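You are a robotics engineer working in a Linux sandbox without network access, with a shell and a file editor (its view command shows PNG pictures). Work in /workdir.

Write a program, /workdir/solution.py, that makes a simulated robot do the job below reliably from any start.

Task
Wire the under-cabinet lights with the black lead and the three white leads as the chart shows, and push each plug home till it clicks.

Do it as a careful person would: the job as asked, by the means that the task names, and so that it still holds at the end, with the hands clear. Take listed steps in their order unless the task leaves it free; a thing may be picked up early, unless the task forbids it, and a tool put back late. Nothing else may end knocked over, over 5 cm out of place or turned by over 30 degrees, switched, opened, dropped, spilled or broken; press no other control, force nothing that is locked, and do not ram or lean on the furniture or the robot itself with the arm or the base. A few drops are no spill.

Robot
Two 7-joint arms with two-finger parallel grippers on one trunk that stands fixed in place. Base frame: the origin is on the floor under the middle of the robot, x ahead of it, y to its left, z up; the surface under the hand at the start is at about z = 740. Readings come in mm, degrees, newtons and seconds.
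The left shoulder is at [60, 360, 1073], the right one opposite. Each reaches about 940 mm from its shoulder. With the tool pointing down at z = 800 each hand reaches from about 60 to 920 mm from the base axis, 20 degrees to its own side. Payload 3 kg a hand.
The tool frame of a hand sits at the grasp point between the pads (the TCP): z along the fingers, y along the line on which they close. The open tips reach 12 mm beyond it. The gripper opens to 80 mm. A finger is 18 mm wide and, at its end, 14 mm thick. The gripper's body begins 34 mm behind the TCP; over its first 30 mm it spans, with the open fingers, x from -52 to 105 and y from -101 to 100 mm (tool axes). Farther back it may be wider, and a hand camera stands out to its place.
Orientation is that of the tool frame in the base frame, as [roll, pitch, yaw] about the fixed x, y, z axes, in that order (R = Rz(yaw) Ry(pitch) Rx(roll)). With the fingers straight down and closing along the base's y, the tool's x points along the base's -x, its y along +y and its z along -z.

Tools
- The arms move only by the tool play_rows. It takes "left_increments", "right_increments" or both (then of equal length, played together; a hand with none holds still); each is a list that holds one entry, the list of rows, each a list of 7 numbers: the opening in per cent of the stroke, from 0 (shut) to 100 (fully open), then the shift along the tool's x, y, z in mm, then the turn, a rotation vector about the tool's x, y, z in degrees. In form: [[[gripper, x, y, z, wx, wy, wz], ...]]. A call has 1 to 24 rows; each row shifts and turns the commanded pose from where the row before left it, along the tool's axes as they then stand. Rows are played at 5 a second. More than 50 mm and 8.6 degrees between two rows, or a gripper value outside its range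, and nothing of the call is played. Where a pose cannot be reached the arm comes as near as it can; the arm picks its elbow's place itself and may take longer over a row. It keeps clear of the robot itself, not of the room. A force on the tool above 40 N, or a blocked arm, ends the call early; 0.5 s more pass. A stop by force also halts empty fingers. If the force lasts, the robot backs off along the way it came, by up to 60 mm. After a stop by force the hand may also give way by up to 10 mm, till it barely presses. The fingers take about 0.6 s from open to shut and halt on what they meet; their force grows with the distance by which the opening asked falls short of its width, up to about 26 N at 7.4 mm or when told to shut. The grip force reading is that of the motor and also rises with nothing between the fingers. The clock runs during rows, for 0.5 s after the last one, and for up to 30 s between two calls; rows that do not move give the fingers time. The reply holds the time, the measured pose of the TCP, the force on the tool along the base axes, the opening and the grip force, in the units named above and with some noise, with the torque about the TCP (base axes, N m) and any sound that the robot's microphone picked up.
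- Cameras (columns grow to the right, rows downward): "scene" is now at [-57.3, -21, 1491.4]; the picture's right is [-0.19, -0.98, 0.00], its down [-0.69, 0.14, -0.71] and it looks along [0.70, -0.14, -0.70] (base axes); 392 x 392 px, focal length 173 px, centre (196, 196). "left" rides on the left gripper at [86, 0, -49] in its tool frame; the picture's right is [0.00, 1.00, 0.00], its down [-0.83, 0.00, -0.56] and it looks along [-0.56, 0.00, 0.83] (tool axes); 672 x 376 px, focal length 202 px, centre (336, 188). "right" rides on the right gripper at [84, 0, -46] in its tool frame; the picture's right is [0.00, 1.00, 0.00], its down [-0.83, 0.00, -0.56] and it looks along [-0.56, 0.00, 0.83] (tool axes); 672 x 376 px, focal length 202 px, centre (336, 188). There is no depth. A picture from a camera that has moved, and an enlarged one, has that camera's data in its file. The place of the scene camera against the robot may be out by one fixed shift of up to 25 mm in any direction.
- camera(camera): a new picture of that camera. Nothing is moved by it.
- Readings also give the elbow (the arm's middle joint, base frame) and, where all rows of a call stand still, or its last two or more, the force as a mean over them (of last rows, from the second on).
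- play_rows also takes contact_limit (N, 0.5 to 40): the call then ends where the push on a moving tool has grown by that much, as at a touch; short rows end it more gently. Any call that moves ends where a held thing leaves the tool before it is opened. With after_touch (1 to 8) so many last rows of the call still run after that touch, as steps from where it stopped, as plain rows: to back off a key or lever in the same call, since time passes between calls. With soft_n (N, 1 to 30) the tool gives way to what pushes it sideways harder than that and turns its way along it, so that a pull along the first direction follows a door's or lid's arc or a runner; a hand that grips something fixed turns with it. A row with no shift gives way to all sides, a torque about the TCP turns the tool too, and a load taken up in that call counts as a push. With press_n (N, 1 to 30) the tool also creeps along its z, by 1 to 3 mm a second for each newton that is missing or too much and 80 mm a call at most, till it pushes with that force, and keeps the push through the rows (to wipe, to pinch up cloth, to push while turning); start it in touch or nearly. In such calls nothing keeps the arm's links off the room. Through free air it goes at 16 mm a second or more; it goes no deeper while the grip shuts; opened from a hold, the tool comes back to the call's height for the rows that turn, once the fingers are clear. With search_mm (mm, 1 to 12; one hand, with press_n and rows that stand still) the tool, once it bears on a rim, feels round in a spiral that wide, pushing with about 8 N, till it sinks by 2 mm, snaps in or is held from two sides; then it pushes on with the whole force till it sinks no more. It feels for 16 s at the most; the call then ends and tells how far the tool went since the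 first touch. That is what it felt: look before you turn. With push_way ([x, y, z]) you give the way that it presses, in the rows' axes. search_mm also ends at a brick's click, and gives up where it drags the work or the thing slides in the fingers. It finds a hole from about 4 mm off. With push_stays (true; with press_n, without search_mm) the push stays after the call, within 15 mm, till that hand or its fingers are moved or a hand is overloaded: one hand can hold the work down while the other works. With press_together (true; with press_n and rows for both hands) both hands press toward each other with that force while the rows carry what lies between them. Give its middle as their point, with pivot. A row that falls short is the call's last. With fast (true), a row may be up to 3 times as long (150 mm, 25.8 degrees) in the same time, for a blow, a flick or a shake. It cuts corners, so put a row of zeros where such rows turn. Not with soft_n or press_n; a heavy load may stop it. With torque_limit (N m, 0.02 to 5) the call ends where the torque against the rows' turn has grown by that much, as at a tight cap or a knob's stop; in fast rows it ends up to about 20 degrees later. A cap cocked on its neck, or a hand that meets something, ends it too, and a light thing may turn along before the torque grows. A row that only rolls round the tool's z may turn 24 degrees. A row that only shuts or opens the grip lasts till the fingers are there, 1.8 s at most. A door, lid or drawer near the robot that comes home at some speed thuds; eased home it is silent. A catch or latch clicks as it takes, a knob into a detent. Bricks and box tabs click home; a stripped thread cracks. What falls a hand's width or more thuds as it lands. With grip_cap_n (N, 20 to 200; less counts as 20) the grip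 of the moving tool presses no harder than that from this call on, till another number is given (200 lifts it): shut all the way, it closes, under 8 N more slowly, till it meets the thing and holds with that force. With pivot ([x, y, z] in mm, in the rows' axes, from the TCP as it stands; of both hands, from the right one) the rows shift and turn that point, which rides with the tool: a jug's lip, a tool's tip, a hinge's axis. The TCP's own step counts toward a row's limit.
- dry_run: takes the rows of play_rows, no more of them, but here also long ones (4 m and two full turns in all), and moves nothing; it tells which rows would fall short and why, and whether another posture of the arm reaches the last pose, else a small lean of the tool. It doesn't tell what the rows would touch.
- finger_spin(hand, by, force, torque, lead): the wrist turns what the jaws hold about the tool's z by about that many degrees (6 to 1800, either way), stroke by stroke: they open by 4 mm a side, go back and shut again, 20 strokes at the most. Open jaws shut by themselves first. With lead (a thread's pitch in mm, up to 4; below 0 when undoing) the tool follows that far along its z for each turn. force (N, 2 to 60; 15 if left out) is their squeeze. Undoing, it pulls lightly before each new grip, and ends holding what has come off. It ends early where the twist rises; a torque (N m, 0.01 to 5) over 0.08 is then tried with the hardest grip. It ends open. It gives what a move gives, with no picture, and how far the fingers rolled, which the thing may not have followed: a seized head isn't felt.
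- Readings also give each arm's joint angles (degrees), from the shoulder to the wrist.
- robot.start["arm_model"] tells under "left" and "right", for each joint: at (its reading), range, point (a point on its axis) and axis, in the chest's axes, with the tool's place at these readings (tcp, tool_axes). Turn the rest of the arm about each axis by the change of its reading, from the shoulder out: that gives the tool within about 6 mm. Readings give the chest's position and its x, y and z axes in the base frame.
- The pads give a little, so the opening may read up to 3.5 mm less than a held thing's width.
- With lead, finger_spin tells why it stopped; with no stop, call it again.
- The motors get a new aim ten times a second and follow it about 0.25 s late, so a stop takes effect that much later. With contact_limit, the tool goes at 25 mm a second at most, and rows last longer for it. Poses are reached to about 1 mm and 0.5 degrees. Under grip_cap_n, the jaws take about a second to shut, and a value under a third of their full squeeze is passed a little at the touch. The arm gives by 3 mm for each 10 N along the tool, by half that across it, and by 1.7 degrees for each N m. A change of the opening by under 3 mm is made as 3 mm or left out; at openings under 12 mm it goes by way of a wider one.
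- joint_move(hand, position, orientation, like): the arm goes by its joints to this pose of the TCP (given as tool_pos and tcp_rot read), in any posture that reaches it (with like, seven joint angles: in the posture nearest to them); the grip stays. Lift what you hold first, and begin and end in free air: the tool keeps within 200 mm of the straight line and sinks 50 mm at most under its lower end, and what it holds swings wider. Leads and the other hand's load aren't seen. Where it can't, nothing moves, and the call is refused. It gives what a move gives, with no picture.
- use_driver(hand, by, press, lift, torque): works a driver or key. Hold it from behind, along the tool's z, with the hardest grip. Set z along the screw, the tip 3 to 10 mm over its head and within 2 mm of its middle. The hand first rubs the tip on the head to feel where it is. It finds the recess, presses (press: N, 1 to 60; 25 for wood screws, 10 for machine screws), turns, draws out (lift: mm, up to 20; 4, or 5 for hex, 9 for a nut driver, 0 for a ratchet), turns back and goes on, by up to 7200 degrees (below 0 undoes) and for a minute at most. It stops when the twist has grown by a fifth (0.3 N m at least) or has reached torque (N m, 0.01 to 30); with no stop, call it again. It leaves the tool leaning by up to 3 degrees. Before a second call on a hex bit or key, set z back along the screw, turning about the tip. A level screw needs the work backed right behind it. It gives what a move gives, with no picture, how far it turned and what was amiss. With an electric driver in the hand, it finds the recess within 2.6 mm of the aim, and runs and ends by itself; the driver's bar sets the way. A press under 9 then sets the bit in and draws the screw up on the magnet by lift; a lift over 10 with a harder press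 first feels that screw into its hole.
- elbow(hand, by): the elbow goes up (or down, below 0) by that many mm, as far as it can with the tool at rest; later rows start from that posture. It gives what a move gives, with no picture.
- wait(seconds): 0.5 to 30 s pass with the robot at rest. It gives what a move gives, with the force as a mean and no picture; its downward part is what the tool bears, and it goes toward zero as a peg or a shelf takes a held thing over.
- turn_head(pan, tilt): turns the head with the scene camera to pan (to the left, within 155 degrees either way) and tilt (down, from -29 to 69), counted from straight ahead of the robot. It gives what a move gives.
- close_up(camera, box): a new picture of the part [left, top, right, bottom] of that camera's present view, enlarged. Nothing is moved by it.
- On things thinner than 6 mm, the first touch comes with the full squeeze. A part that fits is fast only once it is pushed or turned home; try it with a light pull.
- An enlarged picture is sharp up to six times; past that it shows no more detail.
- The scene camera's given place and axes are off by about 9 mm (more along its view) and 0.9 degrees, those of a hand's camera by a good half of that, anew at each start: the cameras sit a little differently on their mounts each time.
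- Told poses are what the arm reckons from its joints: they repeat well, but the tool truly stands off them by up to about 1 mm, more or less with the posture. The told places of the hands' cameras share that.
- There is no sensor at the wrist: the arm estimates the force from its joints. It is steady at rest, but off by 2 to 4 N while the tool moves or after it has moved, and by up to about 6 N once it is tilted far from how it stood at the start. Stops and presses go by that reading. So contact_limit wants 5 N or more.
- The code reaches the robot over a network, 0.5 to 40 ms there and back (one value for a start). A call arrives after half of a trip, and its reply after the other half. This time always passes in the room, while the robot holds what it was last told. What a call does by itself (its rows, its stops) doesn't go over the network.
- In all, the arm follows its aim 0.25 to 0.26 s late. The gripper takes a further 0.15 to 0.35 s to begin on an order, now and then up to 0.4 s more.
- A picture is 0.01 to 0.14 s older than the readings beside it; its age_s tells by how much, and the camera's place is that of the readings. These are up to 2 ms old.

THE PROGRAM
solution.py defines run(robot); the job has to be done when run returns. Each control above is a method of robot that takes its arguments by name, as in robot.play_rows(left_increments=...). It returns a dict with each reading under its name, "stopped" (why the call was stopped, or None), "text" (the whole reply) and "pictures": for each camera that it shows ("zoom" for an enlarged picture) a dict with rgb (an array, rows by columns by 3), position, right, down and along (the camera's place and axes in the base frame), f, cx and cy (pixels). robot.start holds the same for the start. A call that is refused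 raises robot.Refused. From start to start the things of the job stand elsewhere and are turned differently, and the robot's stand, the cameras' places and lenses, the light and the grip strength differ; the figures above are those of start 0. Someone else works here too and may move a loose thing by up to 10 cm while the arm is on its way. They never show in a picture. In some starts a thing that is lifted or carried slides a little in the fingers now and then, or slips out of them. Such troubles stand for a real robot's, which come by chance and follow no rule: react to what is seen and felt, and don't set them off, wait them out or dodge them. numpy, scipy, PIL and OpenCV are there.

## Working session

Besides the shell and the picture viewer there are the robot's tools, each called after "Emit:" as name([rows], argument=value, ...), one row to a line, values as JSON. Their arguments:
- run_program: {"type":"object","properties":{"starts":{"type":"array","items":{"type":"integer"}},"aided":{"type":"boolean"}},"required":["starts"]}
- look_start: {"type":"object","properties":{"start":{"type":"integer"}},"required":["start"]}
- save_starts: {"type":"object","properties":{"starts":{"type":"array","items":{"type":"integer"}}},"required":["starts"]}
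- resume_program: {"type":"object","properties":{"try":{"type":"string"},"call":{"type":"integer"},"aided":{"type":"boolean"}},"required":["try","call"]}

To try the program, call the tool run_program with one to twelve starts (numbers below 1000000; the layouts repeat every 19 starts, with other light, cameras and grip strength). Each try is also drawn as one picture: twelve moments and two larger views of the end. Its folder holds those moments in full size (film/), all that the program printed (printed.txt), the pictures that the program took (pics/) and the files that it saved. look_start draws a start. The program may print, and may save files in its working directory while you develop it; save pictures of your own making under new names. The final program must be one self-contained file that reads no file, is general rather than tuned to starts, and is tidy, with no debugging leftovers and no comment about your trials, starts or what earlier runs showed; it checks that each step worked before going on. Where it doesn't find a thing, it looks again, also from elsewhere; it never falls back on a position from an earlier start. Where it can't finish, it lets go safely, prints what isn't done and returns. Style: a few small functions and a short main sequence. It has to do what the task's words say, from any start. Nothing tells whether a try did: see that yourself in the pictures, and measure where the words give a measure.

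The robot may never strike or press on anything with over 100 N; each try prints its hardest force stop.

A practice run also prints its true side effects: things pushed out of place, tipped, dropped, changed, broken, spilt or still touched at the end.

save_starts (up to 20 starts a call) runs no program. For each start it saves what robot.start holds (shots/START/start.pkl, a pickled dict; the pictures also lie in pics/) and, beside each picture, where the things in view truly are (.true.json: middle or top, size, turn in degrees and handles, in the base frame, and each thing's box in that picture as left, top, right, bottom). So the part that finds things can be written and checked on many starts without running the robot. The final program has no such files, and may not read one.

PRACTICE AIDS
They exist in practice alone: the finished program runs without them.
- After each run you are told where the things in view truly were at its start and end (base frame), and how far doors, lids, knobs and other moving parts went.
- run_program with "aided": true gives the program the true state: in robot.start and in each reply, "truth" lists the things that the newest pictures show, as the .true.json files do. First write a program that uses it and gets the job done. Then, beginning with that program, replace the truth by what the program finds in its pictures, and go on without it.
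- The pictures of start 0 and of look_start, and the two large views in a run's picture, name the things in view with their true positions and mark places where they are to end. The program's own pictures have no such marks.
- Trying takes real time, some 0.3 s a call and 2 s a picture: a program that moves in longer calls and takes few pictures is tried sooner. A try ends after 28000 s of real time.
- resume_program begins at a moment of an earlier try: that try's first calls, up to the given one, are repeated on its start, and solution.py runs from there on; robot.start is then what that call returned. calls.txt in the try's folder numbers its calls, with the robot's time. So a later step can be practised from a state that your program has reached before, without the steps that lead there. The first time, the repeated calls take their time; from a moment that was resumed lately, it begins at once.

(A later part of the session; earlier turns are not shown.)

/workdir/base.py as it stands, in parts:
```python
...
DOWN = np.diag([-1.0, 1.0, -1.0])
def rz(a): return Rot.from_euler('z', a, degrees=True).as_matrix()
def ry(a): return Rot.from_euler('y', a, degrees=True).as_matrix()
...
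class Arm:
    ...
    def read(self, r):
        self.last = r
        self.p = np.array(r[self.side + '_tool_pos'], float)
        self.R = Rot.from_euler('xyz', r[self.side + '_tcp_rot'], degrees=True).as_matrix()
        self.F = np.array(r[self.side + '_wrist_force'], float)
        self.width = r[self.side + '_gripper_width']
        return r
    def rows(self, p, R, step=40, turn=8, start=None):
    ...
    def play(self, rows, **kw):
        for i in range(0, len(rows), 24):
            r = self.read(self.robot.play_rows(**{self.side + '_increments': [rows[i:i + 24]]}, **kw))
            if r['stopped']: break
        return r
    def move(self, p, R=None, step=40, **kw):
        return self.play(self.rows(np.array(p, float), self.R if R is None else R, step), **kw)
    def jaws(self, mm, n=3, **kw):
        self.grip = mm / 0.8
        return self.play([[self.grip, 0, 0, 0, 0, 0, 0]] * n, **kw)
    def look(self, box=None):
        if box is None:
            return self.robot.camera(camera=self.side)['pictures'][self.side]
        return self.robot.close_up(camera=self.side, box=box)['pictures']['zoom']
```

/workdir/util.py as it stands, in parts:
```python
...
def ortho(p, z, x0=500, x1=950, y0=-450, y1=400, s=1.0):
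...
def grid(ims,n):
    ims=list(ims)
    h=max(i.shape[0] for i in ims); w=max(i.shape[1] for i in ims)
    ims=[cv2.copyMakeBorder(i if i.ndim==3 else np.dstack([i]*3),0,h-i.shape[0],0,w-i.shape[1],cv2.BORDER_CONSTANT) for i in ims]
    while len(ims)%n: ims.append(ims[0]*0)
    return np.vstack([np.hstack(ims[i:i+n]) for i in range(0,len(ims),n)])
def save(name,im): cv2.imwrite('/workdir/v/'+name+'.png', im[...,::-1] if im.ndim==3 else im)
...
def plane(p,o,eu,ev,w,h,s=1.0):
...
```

View /workdir/v/a.png

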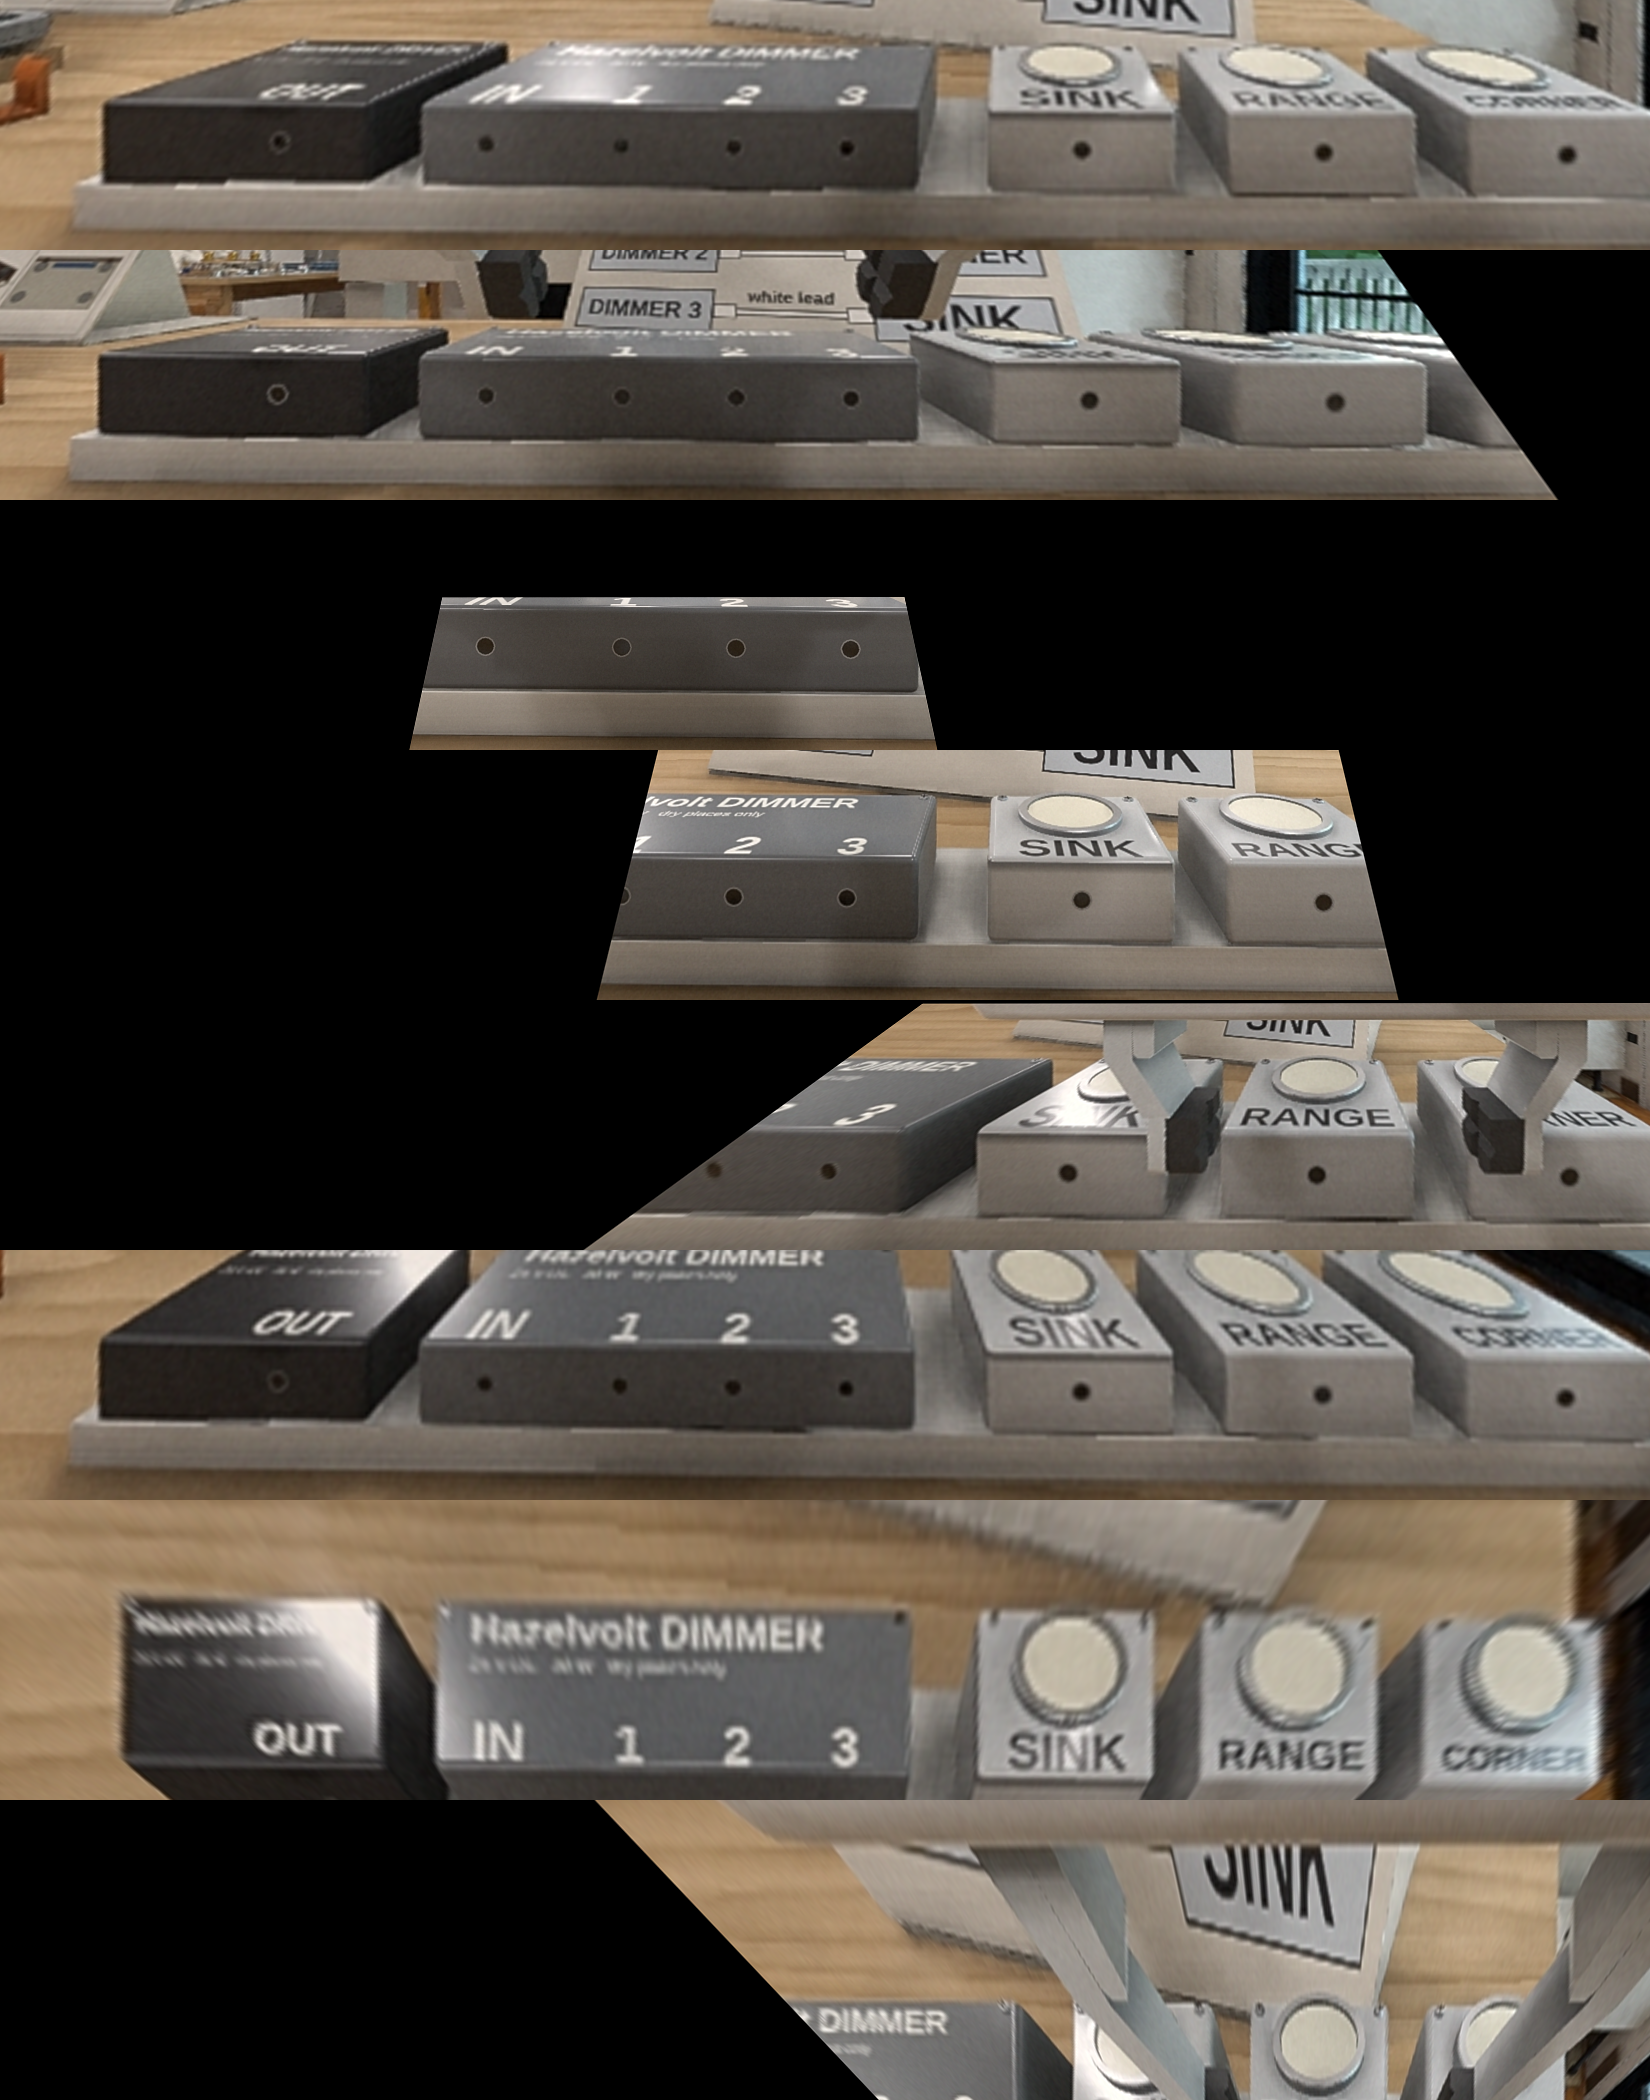

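```bash
cd /workdir; cat base.py > solution.py; cat >> solution.py <<'EOF'

def run(robot):
    R_, L_ = Arm(robot, 'right'), Arm(robot, 'left')
    pics = {}
    def shot(k, a, box=None):
        p = a.look(box); p['tcp'] = a.p.copy(); p['R'] = a.R.copy(); p['side'] = a.side
        p['other'] = (R_.p.copy(), R_.R.copy(), L_.p.copy(), L_.R.copy())
        pics[k] = p
    def settle(a):
        a.read(robot.wait(seconds=0.5))
    L_.move([520, 330, 1000], DOWN)
    R_.move([560, -90, 1000], rz(90) @ DOWN); R_.jaws(20); settle(R_)
    L_.move([540, 190, 990], rz(-90) @ ry(-56) @ DOWN); settle(L_); print(L_.p, L_.last['stopped'])
    shot('h1', L_); shot('h1z', L_, [200, 110, 472, 266])
    R_.move([560, -90, 1000], rz(0) @ DOWN); settle(R_)
    shot('h2', L_); shot('h2z', L_, [200, 110, 472, 266])
    R_.move([560, -90, 1000], rz(-90) @ DOWN); settle(R_)
    shot('h3', L_); shot('h3z', L_, [200, 110, 472, 266]); shot('h3zz', L_, [280, 156, 392, 220])
    R_.move([560, -90, 1000], rz(0) @ DOWN)
    for w in (80, 40, 12, 0):
        R_.jaws(w, 5); settle(R_); print(w, R_.width, R_.last['right_grip_force'])
        shot(f'f{w}', R_, [200, 210, 472, 366])
    R_.jaws(80)
    L_.move([520, 420, 1050], DOWN)
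    for i, (p, yaw, pit) in enumerate([([680, -100, 850], 0, 15), ([680, -100, 860], 35, 10), ([680, -100, 860], -35, 10), ([660, -100, 900], 0, 0), ([700, -150, 830], 0, 0),
                        ([680, -80, 880], 70, 0), ([680, -80, 880], -70, 0), ([680, 0, 830], 0, 25), ([680, -250, 830], 0, 25)]):
        R_.move(p, rz(yaw) @ ry(-pit) @ DOWN); settle(R_)
        shot(f'r{i}', R_)
    R_.move([520, -420, 1050], DOWN)
    for i, (p, yaw, pit) in enumerate([([680, 60, 850], 0, 15), ([680, 60, 860], 35, 10), ([680, 60, 860], -35, 10), ([660, 60, 900], 0, 0), ([700, 100, 830], 0, 0),
                        ([680, 40, 880], 70, 0), ([680, 40, 880], -70, 0), ([680, 0, 830], 0, 25), ([680, 150, 830], 0, 25)]):
        L_.move(p, rz(yaw) @ ry(-pit) @ DOWN); settle(L_)
        shot(f'l{i}', L_)
    L_.move([600, 200, 900], DOWN)
    for p in ([740, -39, 781], [780, -39, 781], [780, -80, 781], [800, 0, 781]):
        for pit in (0, 10):
            print(p, pit, robot.dry_run(left_increments=[L_.rows(np.array(p), ry(-pit) @ DOWN)])['text'][:400])
    pickle.dump(pics, open('pics.pkl', 'wb'))
EOF
```

```text
(no output)
```

Emit:
run_program(starts=[0])

```text
start 0: the program ran to its end; ended at 103 s after 96 calls; force stops 0; side effects: none; picture: runs/003_start0/film.png
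truly, at the start (base frame, mm): black lead middle [689.0, 110.0, 743.0]; black plug middle [688.0, 266.0, 746.0], turned 23.0 degrees; black plug middle [691.0, -46.0, 746.0], turned 93.0 degrees; white lead middle [659.0, -82.0, 744.0]; white plug middle [680.0, 151.0, 746.0], turned 140.0 degrees; white plug middle [669.0, -311.0, 746.0], turned -164.0 degrees; white lead middle [676.0, -139.0, 743.0]; white plug middle [623.0, 91.0, 746.0], turned -75.0 degrees; white plug middle [725.0, -369.0, 746.0], turned 79.0 degrees; white lead middle [620.0, 3.0, 743.0]; white plug middle [647.0, 237.0, 746.0], turned -99.0 degrees; white plug middle [592.0, -231.0, 746.0], turned 84.0 degrees; toe kick clip middle [681.0, 467.0, 755.0], turned -80.0 degrees; leveling foot middle [623.0, 552.0, 759.0], turned -90.0 degrees; leveling foot middle [708.0, 552.0, 759.0], turned -90.0 degrees
truly, at the end (base frame, mm): black lead middle [689.0, 110.0, 743.0]; black plug middle [688.0, 266.0, 746.0], turned 23.0 degrees; black plug middle [691.0, -46.0, 746.0], turned 93.0 degrees; white lead middle [659.0, -82.0, 744.0]; white plug middle [680.0, 151.0, 746.0], turned 140.0 degrees; white plug middle [669.0, -311.0, 746.0], turned -164.0 degrees; white lead middle [676.0, -139.0, 743.0]; white plug middle [623.0, 91.0, 746.0], turned -75.0 degrees; white plug middle [725.0, -369.0, 746.0], turned 79.0 degrees; white lead middle [620.0, 3.0, 743.0]; white plug middle [647.0, 237.0, 746.0], turned -99.0 degrees; white plug middle [592.0, -231.0, 746.0], turned 84.0 degrees; toe kick clip middle [681.0, 467.0, 755.0], turned -80.0 degrees; toe kick clip middle [806.0, 462.0, 755.0], turned -105.0 degrees; leveling foot middle [623.0, 552.0, 759.0], turned -90.0 degrees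; leveling foot middle [708.0, 552.0, 759.0], turned -90.0 degrees
[540.1 190.5 990.5] None
80 79.9 0.0
40 40.0 0.0
12 12.1 0.2
0 0.0 20.6
[740, -39, 781] 0 every row is in reach
[740, -39, 781] 10 every row is in reach
[780, -39, 781] 0 left hand would fall short: row 9 (row 9: the arm is stretched; short by 24.0 mm and 0.0 degrees; no clear posture reaches the last pose from here; it does with the tool turned by [-21.0, -21.0, 0.0] degrees about the base axes)
[780, -39, 781] 10 every row is in reach
[780, -80, 781] 0 left hand would fall short: row 8, 9 (row 8: the arm is stretched; short by 9.0 mm and 0.0 degrees; no clear posture reaches the last pose from here)
[780, -80, 781] 10 left hand would fall short: row 9 (row 9: the arm is stretched; short by 18.0 mm and 0.0 degrees; no clear posture reaches the last pose from here)
[800, 0, 781] 0 left hand would fall short: row 8 (row 8: the arm is stretched; short by 23.0 mm and 0.0 degrees; no clear posture reaches the last pose from here; it does with the tool turned by [-21.0, -21.0, 0.0] degrees about the base axes)
[800, 0, 781] 10 every row is in reach
```

```bash
cd /workdir; python3 -c "
from util import *
p=pickle.load(open('runs/003_start0/pics.pkl','rb'))
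save('a',grid([p[k]['rgb'] for k in ['h1','h1z','h2','h2z','h3','h3z','h3zz','f80','f40','f12','f0']],3))
"
```

```text
(no output)
```

View /workdir/v/a.png

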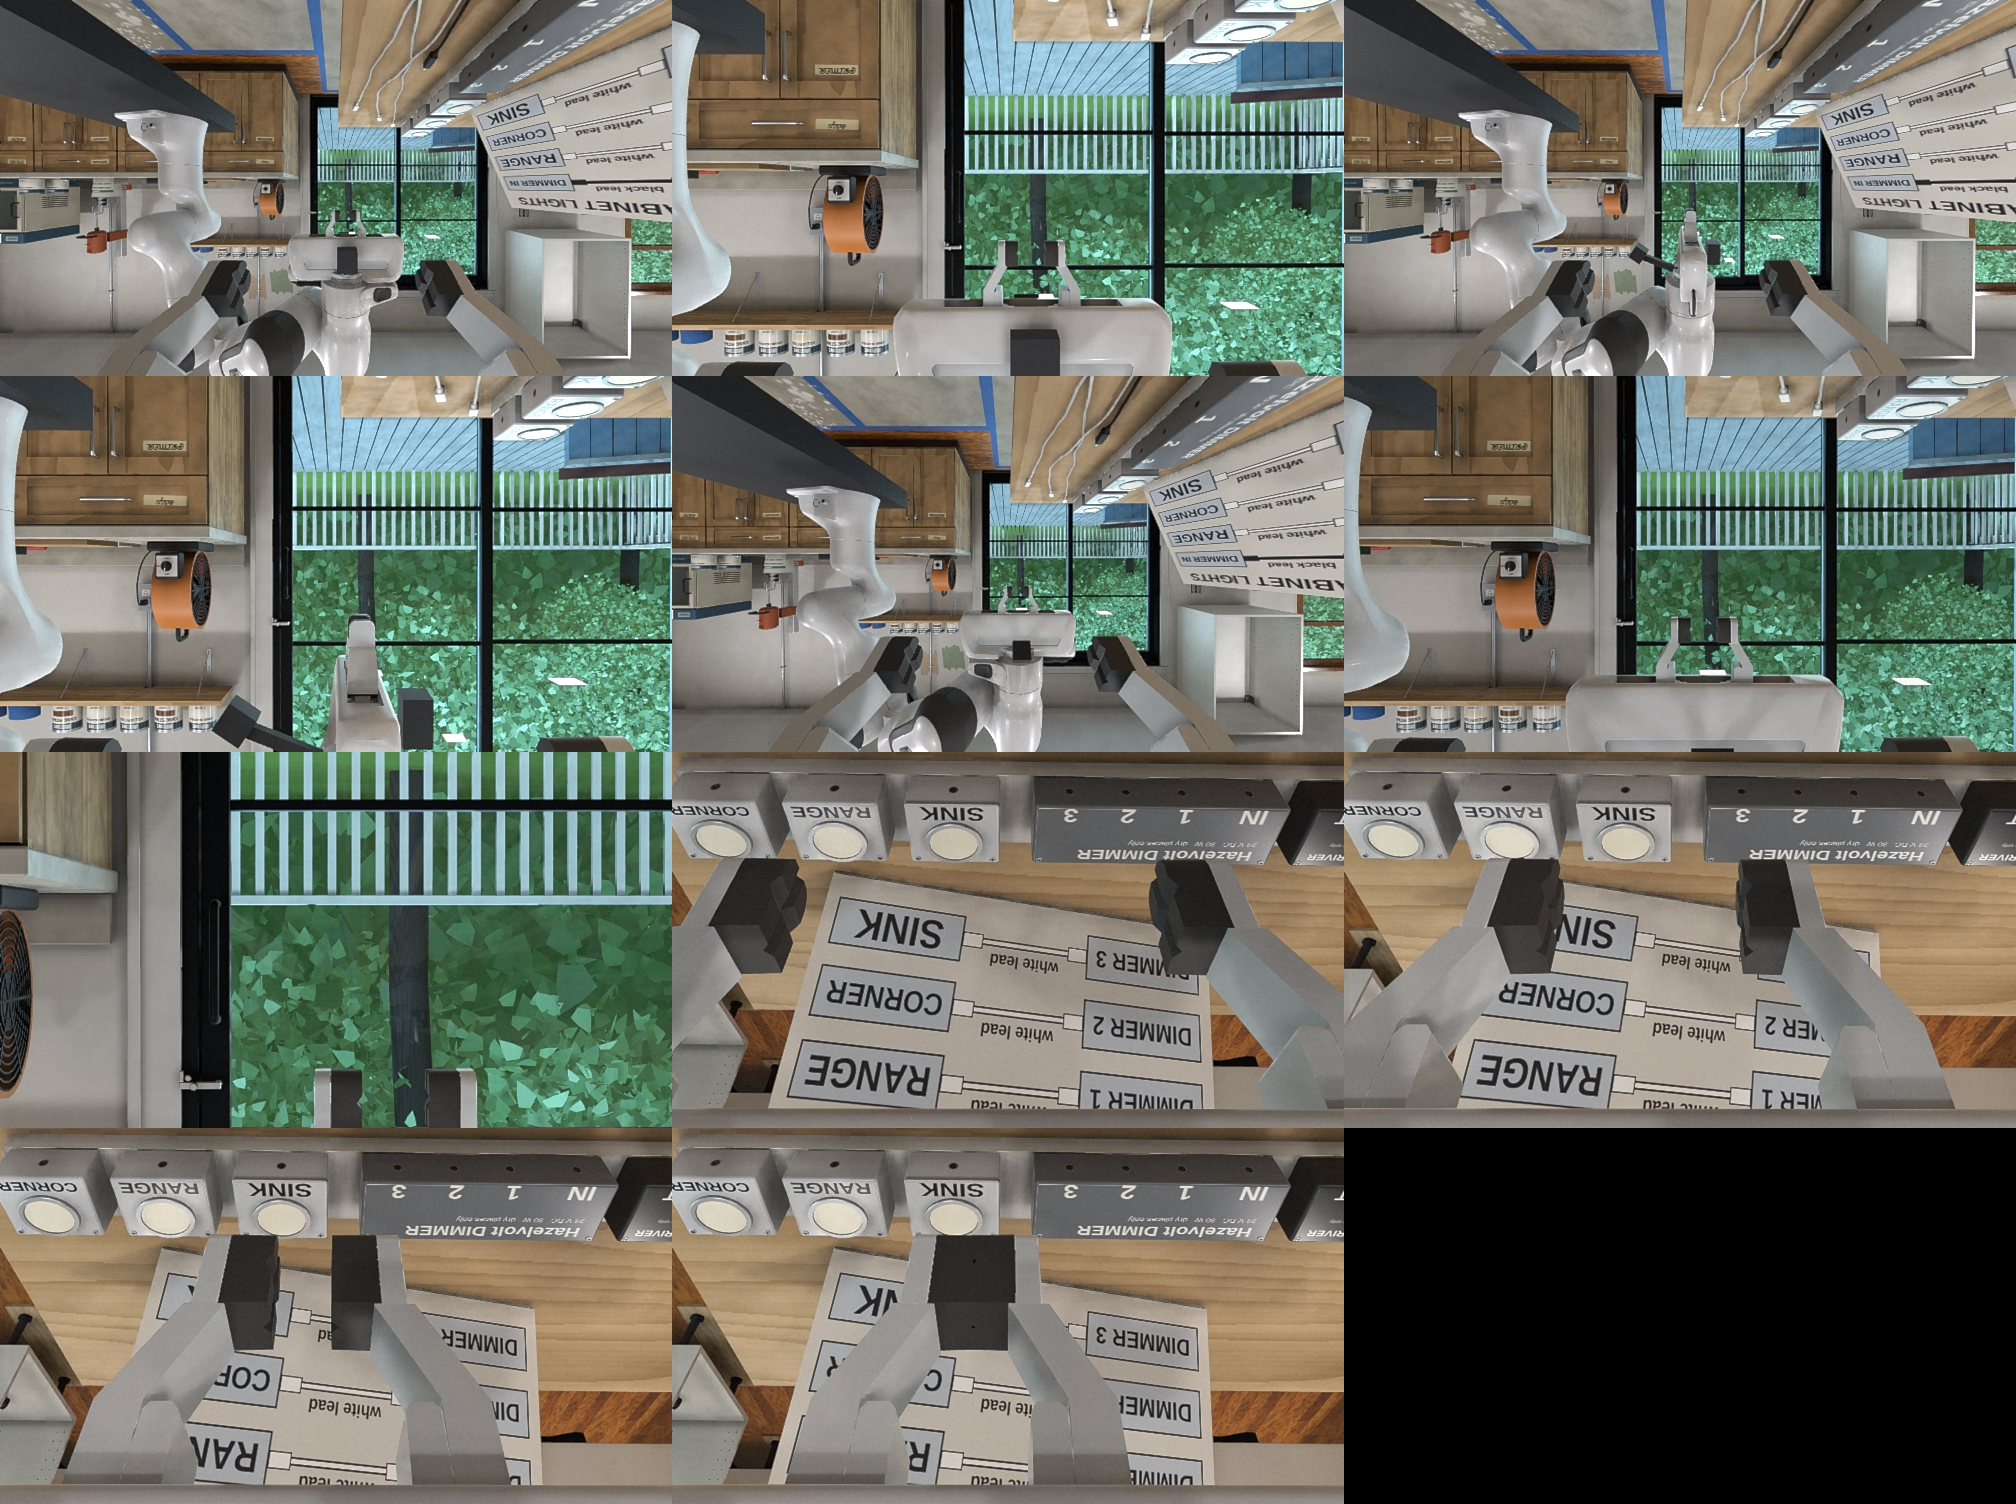

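```bash
cd /workdir; cat > ba0.py <<'EOF'
from util import *
from scipy.optimize import least_squares
from scipy.spatial.transform import Rotation as Rot
p=pickle.load(open('runs/003_start0/pics.pkl','rb'))
Y=[189,106,52,6,-39,-132,-228,-325]
def proj(c,P):
    d=P-c['position']; z=d@c['along']
    return np.stack([c['cx']+c['f']*(d@c['right'])/z,c['cy']+c['f']*(d@c['down'])/z],-1)
tiles=[];obs=[]
for k,c in p.items():
    if k[0] not in 'rl': continue
    row=[]
    for j,y in enumerate(Y):
        s=4
        im=plane(c,[760,y+15,774+15],[0,-1,0],[0,0,-1],30,30,s)
        g=np.log(im.mean(2)+10).astype('f4')
        d=cv2.GaussianBlur(g,(0,0),2.2*s)-cv2.GaussianBlur(g,(0,0),1.5*s)
        if j==0: d=cv2.GaussianBlur(cv2.Laplacian(cv2.GaussianBlur(g,(0,0),1.2*s),-1),(0,0),1)
        d[:20]=d[-20:]=-9;d[:,:20]=d[:,-20:]=-9
        v,u=np.unravel_index(d.argmax(),d.shape)
        ok=im.min()>0
        if ok and j>0:
            uv=proj(c,np.array([760,y+15-(u+.5)/s,789-(v+.5)/s])); obs.append((k,j,uv))
            cv2.circle(im,(u,v),18,(0,255,0),1)
        row.append(im)
    tiles.append(np.vstack(row))
save('a',np.hstack(tiles))
for side in 'rl':
  for dist in (0,1):
    ob=[o for o in obs if o[0][0]==side]
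    def res(x):
        out=[]
        for k,j,uv in ob:
            c=dict(p[k]); A=np.array([c['right'],c['down'],c['along']]).T
            c['position']=c['position']+c['R']@x[:3]
            A=A@Rot.from_rotvec(x[3:6],degrees=True).as_matrix()
            q=(x[8+3*j:11+3*j]-c['position'])@A; n=q[:2]/q[2]
            n=n*(1+dist*x[6]*(n@n))*(1+dist*x[7])
            out+=list(n*c['f']+[336,188]-uv)
        return np.r_[out,(x-x0)*1e-3]
    x0=np.r_[np.zeros(8),np.array([[760,y,774] for y in Y]).ravel()]
    r=least_squares(res,x0,loss='cauchy',f_scale=.3)
    r=least_squares(res,least_squares(res,x0,loss='soft_l1').x,loss='cauchy',f_scale=.3)
    e=np.abs(r.fun[:2*len(ob)])
    print(side,dist,r.x[:8].round(3),np.percentile(e,[50,75,90]).round(2)); print(r.x[11:].reshape(-1,3).round(1).T)
EOF
python3 ba0.py
```

```text
r 0 [-6.358 -4.801  1.823  3.598  1.222 -0.754 -0.     0.   ] [1.73 5.21 8.84]
[[ 754.   757.7  757.3  758.5  760.7  764.4  767.7]
 [ 100.1   51.9    4.7  -39.6 -132.1 -227.1 -324.5]
 [ 764.7  758.   762.6  761.8  761.1  760.4  758.8]]
r 1 [-7.360e-01 -4.950e+00  3.408e+00  3.356e+00  1.162e+00 -7.960e-01
 -3.000e-03  3.200e-02] [ 1.23  6.22 10.11]
[[ 756.9  759.9  757.6  759.   761.5  764.6  767.6]
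 [ 101.4   56.8    4.5  -39.8 -132.3 -227.4 -324.4]
 [ 757.3  750.3  756.3  755.5  754.6  754.6  752.9]]
l 0 [-0.916  5.449 17.224 -0.127 -0.471  0.129 -0.     0.   ] [ 2.83  6.33 10.03]
[[ 768.   750.2  754.9  756.5  767.9  755.6  758.9]
 [ 109.9   59.6   10.5  -35.3 -135.1 -202.3 -303.3]
 [ 756.6  763.1  761.5  760.9  761.2  772.8  763.6]]
l 1 [-9.202e+00 -2.693e+00  7.186e+00  1.090e+00  1.092e+00 -1.920e-01
  1.000e-03 -5.700e-02] [ 2.06  6.45 10.95]
[[ 766.   744.9  745.7  759.8  773.1  752.5  771.5]
 [ 112.2   57.1   12.6  -39.8 -145.2 -199.3 -339.4]
 [ 769.1  777.   777.   771.4  771.3  785.8  766.4]]
```

View /workdir/v/a.png

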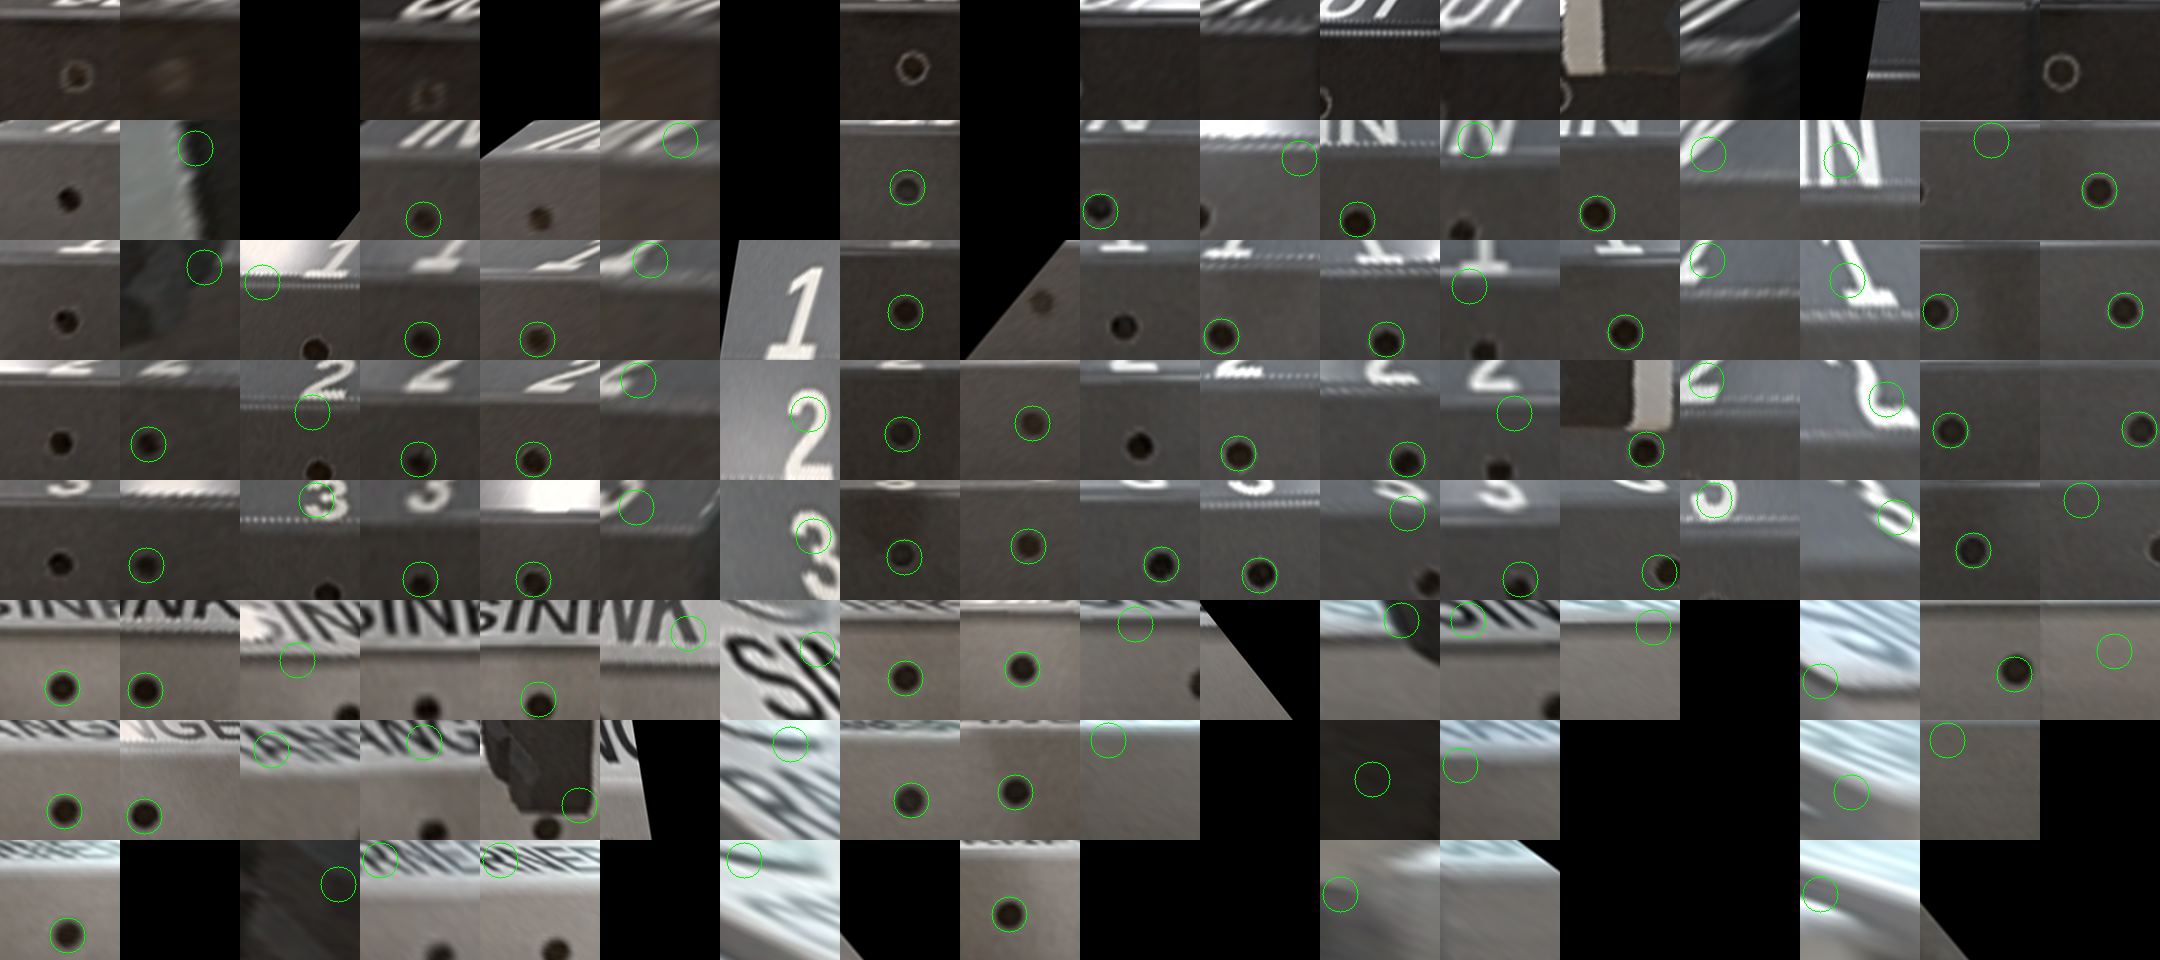

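```bash
cd /workdir; cat > ba0.py <<'EOF'
from util import *
from scipy.optimize import least_squares
from scipy.spatial.transform import Rotation as Rot
p=pickle.load(open('runs/003_start0/pics.pkl','rb'))
Y=[189,106,52,6,-39,-132,-228,-325]
def proj(c,P):
    d=P-c['position']; z=d@c['along']
    return np.stack([c['cx']+c['f']*(d@c['right'])/z,c['cy']+c['f']*(d@c['down'])/z],-1)
tiles=[];obs=[]
s=4
rr=np.hypot(*np.mgrid[-32:33,-32:33])/s
T=cv2.GaussianBlur((rr>3.0).astype('f4'),(0,0),2.5)
T0=cv2.GaussianBlur(((rr>3.3)&(rr<4.1)).astype('f4'),(0,0),2.5)
for k,c in p.items():
    if k[0] not in 'rl': continue
    row=[]
    for j,y in enumerate(Y):
        im=plane(c,[752,y+25,774+25],[0,-1,0],[0,0,-1],50,50,s)
        g=im.mean(2).astype('f4')
        d=cv2.matchTemplate(g,T if j else T0,cv2.TM_CCOEFF_NORMED)
        v,u=np.unravel_index(d.argmax(),d.shape)
        ok=d.max()>(.85 if j else .6) and 0<u<d.shape[1]-1 and 0<v<d.shape[0]-1
        if ok:
            du=.5*(d[v,u-1]-d[v,u+1])/(d[v,u-1]-2*d[v,u]+d[v,u+1]); dv=.5*(d[v-1,u]-d[v+1,u])/(d[v-1,u]-2*d[v,u]+d[v+1,u])
            uv=proj(c,np.array([752,y+25-(u+du+32.5)/s,799-(v+dv+32.5)/s])); obs.append((k,j,uv))
            cv2.circle(im,(u+32,v+32),18,(0,255,0),2)
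        row.append(im)
    tiles.append(np.vstack(row))
save('a',cv2.resize(np.hstack(tiles),None,fx=.4,fy=.4))
for side in 'rl':
  for dist in (0,1):
    ob=[o for o in obs if o[0][0]==side]
    def res(x):
        out=[]
        for k,j,uv in ob:
            c=dict(p[k]); A=np.array([c['right'],c['down'],c['along']]).T
            c['position']=c['position']+c['R']@x[:3]
            A=A@Rot.from_rotvec(x[3:6],degrees=True).as_matrix()
            q=(x[8+3*j:11+3*j]-c['position'])@A; n=q[:2]/q[2]
            n=n*(1+dist*x[6]*(n@n))*(1+dist*x[7])
            out+=list(n*c['f']+[336,188]-uv)
        return np.r_[out,(x-x0)*1e-3]
    x0=np.r_[np.zeros(8),np.array([[752,y,774] for y in Y]).ravel()]
    r=least_squares(res,least_squares(res,x0,loss='soft_l1').x,loss='cauchy',f_scale=.3)
    e=np.abs(r.fun[:2*len(ob)])
    np.set_printoptions(suppress=True)
    print(side,dist,len(ob),r.x[:8].round(3),np.percentile(e,[50,75,90]).round(2)); print(r.x[8:].reshape(-1,3).round(1).T)
EOF
python3 ba0.py
```

```text
r 0 44 [ 10.82    6.316 -10.552   0.291   0.329  -0.573   0.     -0.   ] [0.09 0.15 0.2 ]
[[ 744.6  744.6  744.5  744.5  744.6  744.9  745.   744.9]
 [ 194.6  111.9   57.8   12.9  -31.9 -124.6 -219.5 -314.2]
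 [ 774.7  774.6  774.8  774.8  774.8  774.8  774.9  775.2]]
r 1 44 [ 11.433   6.242 -10.95    0.218   0.354  -0.587  -0.      0.005] [0.07 0.12 0.2 ]
[[ 744.5  744.2  744.5  744.4  744.5  744.9  745.1  745.1]
 [ 194.5  111.3   57.8   12.9  -31.9 -124.6 -219.4 -314.2]
 [ 774.6  774.8  774.7  774.8  774.7  774.7  774.7  775. ]]
l 0 47 [-0.689  0.788  3.496 -0.283  0.331  0.028  0.    -0.   ] [0.07 0.14 0.22]
[[ 743.7  743.6  743.7  744.   744.1  744.3  744.6  752. ]
 [ 195.4  112.4   58.5   13.5  -31.6 -124.6 -219.8 -325. ]
 [ 775.8  775.9  776.   775.9  775.9  775.8  775.8  774. ]]
l 1 47 [-0.757  0.754  3.556 -0.277  0.341  0.026 -0.    -0.   ] [0.08 0.14 0.22]
[[ 743.7  743.6  743.7  744.   744.1  744.3  744.6  752. ]
 [ 195.4  112.4   58.5   13.5  -31.5 -124.6 -219.8 -325. ]
 [ 775.8  775.9  776.   775.9  775.9  775.9  775.8  774. ]]
```

```bash
cd /workdir; cat >> util.py <<'EOF'
from scipy.spatial.transform import Rotation as Rot
CAL0={'right':np.array([10.82,6.316,-10.552,0.291,0.329,-0.573]),'left':np.array([-0.689,0.788,3.496,-0.283,0.331,0.028])}
def fix(c,x):
    c=dict(c); A=np.array([c['right'],c['down'],c['along']]).T
    M=np.array([[0,1,0],[-.827,0,-.562],[-.562,0,.827]]).T
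    R=A@M.T
    c['position']=c['position']+R@x[:3]
    A=A@Rot.from_rotvec(x[3:6],degrees=True).as_matrix()
    c['right'],c['down'],c['along']=A.T
    return c
def ticks(im,s,u0,v0,du,dv,step=10):
    im=im.copy()
    for i in range(0,int(im.shape[1]/s)+1,step):
        cv2.line(im,(int(i*s),0),(int(i*s),8),(255,0,0),1)
        if i%(2*step)==0 or s>5: cv2.putText(im,str(u0+du*i),(int(i*s)-10,20),0,.4,(255,0,0),1)
    for i in range(0,int(im.shape[0]/s)+1,step):
        cv2.line(im,(0,int(i*s)),(8,int(i*s)),(255,0,0),1); cv2.putText(im,str(v0+dv*i),(10,int(i*s)+4),0,.4,(255,0,0),1)
    return im
EOF
python3 -c "
from util import *
p=pickle.load(open('runs/002_start0/pics.pkl','rb'))
p={k:fix(c,CAL0['right']) for k,c in p.items()}
ims=[ticks(plane(p[k],[744.5,130,810],[0,-1,0],[0,0,-1],330,80,5),5,130,810,-1,-1) for k in ['b2','a1']]
ims+=[ticks(ortho(p['e'],792,730,850,-380,280,2.5),2.5,280,850,-1,-1,20)]
ims+=[np.hstack([ticks(ortho(p['d1'],746,570,610,-265,-183,10),10,-183,610,-1,-1),ticks(ortho(p['a1'],746,670,710,-85,-2,10),10,-2,710,-1,-1)])]
save('a',np.vstack(ims))
"
```

```text
(no output)
```

View /workdir/v/a.png

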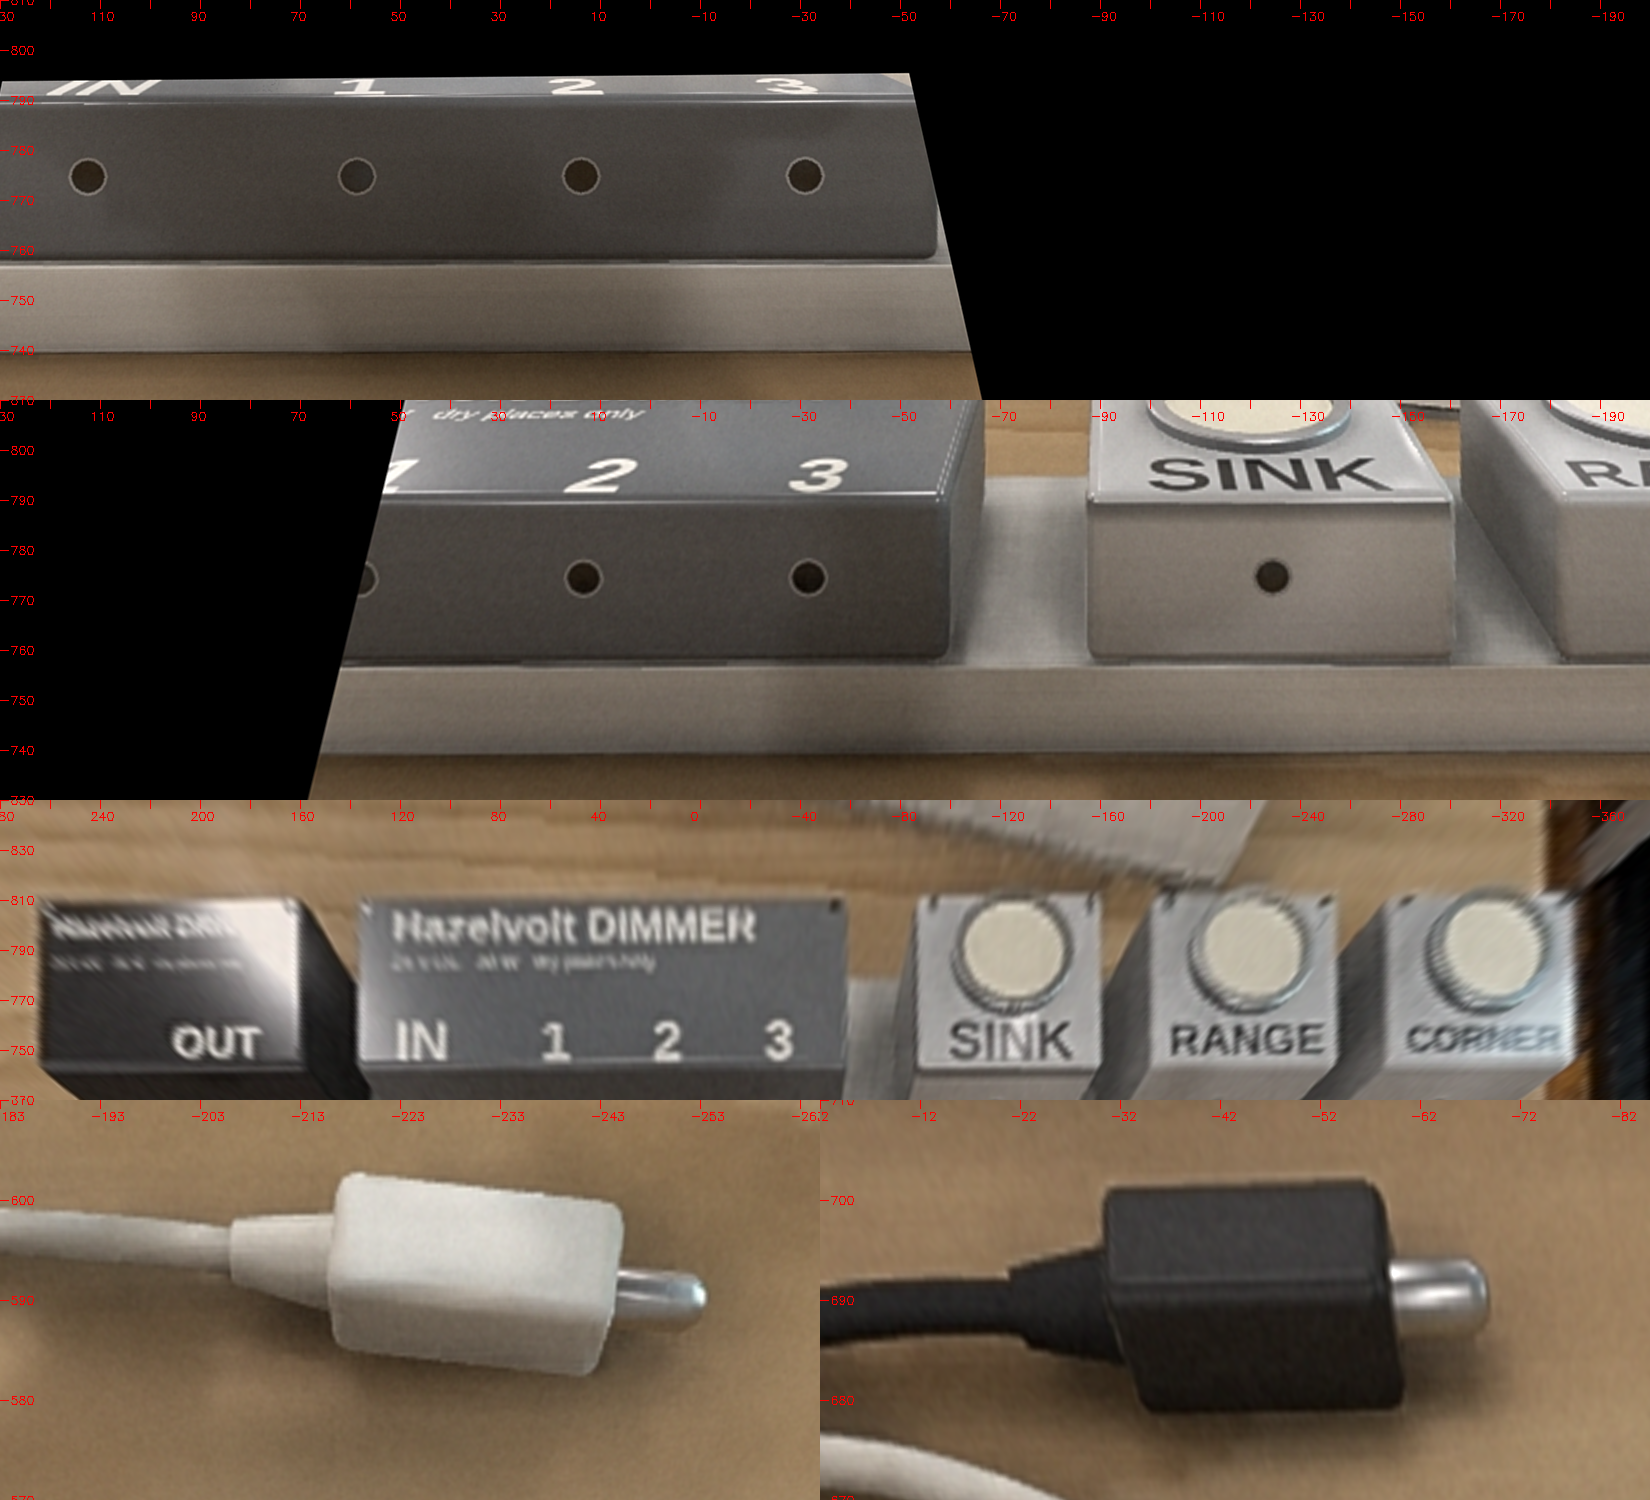

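```bash
cd /workdir; cat base.py > solution.py; cat >> solution.py <<'EOF'

def run(robot):
    R_, L_ = Arm(robot, 'right'), Arm(robot, 'left')
    pics = {}
    def shot(k, a, box=None):
        p = a.look(box); p['tcp'] = a.p.copy(); p['R'] = a.R.copy(); p['side'] = a.side
        pics[k] = p
    def say(tag, r):
        extra = [l for l in r['text'].split('\n') if not l.startswith(('left', 'right', 'chest', 'head', 'time'))]
        print(tag, r['time_s'], R_.p, R_.F, R_.width, r['right_grip_force'], r['stopped'], extra, [k for k in r if k not in robot.start])
    def settle(a):
        return a.read(robot.wait(seconds=0.5))
    G = rz(-96.5) @ DOWN
    R_.grip = 26 / .8
    R_.move([592.5, -231, 810], G); settle(R_)
    shot('above', R_); shot('abovez', R_, [236, 130, 436, 242])
    say('down', R_.move([592.5, -231, 756.5], G, step=15)); settle(R_)
    shot('at', R_, [280, 230, 392, 300])
    say('shut', R_.jaws(0, 6))
    shot('shut', R_, [280, 230, 392, 300])
    say('lift', R_.move([592.5, -231, 800], G, step=15))
    shot('lift', R_, [280, 230, 392, 300]); shot('liftw', R_)
    say('carry', R_.move([700, -314.5, 785.5], DOWN, step=15)); say('', settle(R_))
    shot('pre', R_, [280, 230, 392, 300]); shot('prew', R_)
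    L_.move([600, 60, 900], rz(-70) @ ry(-20) @ DOWN)
    L_.move([660, -10, 830], rz(-75) @ ry(-25) @ DOWN); settle(L_)
    shot('sidew', L_)
    c = pics['sidew']; d = np.array([725, -314.5, 778]) - c['position']
    u, v = c['cx'] + c['f'] * (d @ c['right']) / (d @ c['along']), c['cy'] + c['f'] * (d @ c['down']) / (d @ c['along'])
    box = [int(u - 56), int(v - 31), int(u + 56), int(v + 31)]
    shot('side', L_, box)
    say('near', R_.move([716, -314.5, 785.5], DOWN, step=15)); say('', settle(R_))
    shot('near', R_, [280, 230, 392, 300]); shot('side2', L_, box)
    for i in range(12):
        r = R_.play([[0, -1.5, 0, 0, 0, 0, 0], [0, 0, 0, 0, 0, 0, 0], [0, 0, 0, 0, 0, 0, 0]]); say(f'push{i}', r)
        if i in (3, 6, 9, 11): shot(f'p{i}', L_, box)
        if abs(R_.F[0]) > 30: break
    print(r['text'])
    shot('in', R_, [280, 230, 392, 300])
    say('open', R_.jaws(26, 5))
    R_.move(R_.p + [0, 0, 60], DOWN)
    shot('end', L_, box); shot('endw', R_)
    pickle.dump(pics, open('pics.pkl', 'wb'))
EOF
```

```text
(no output)
```

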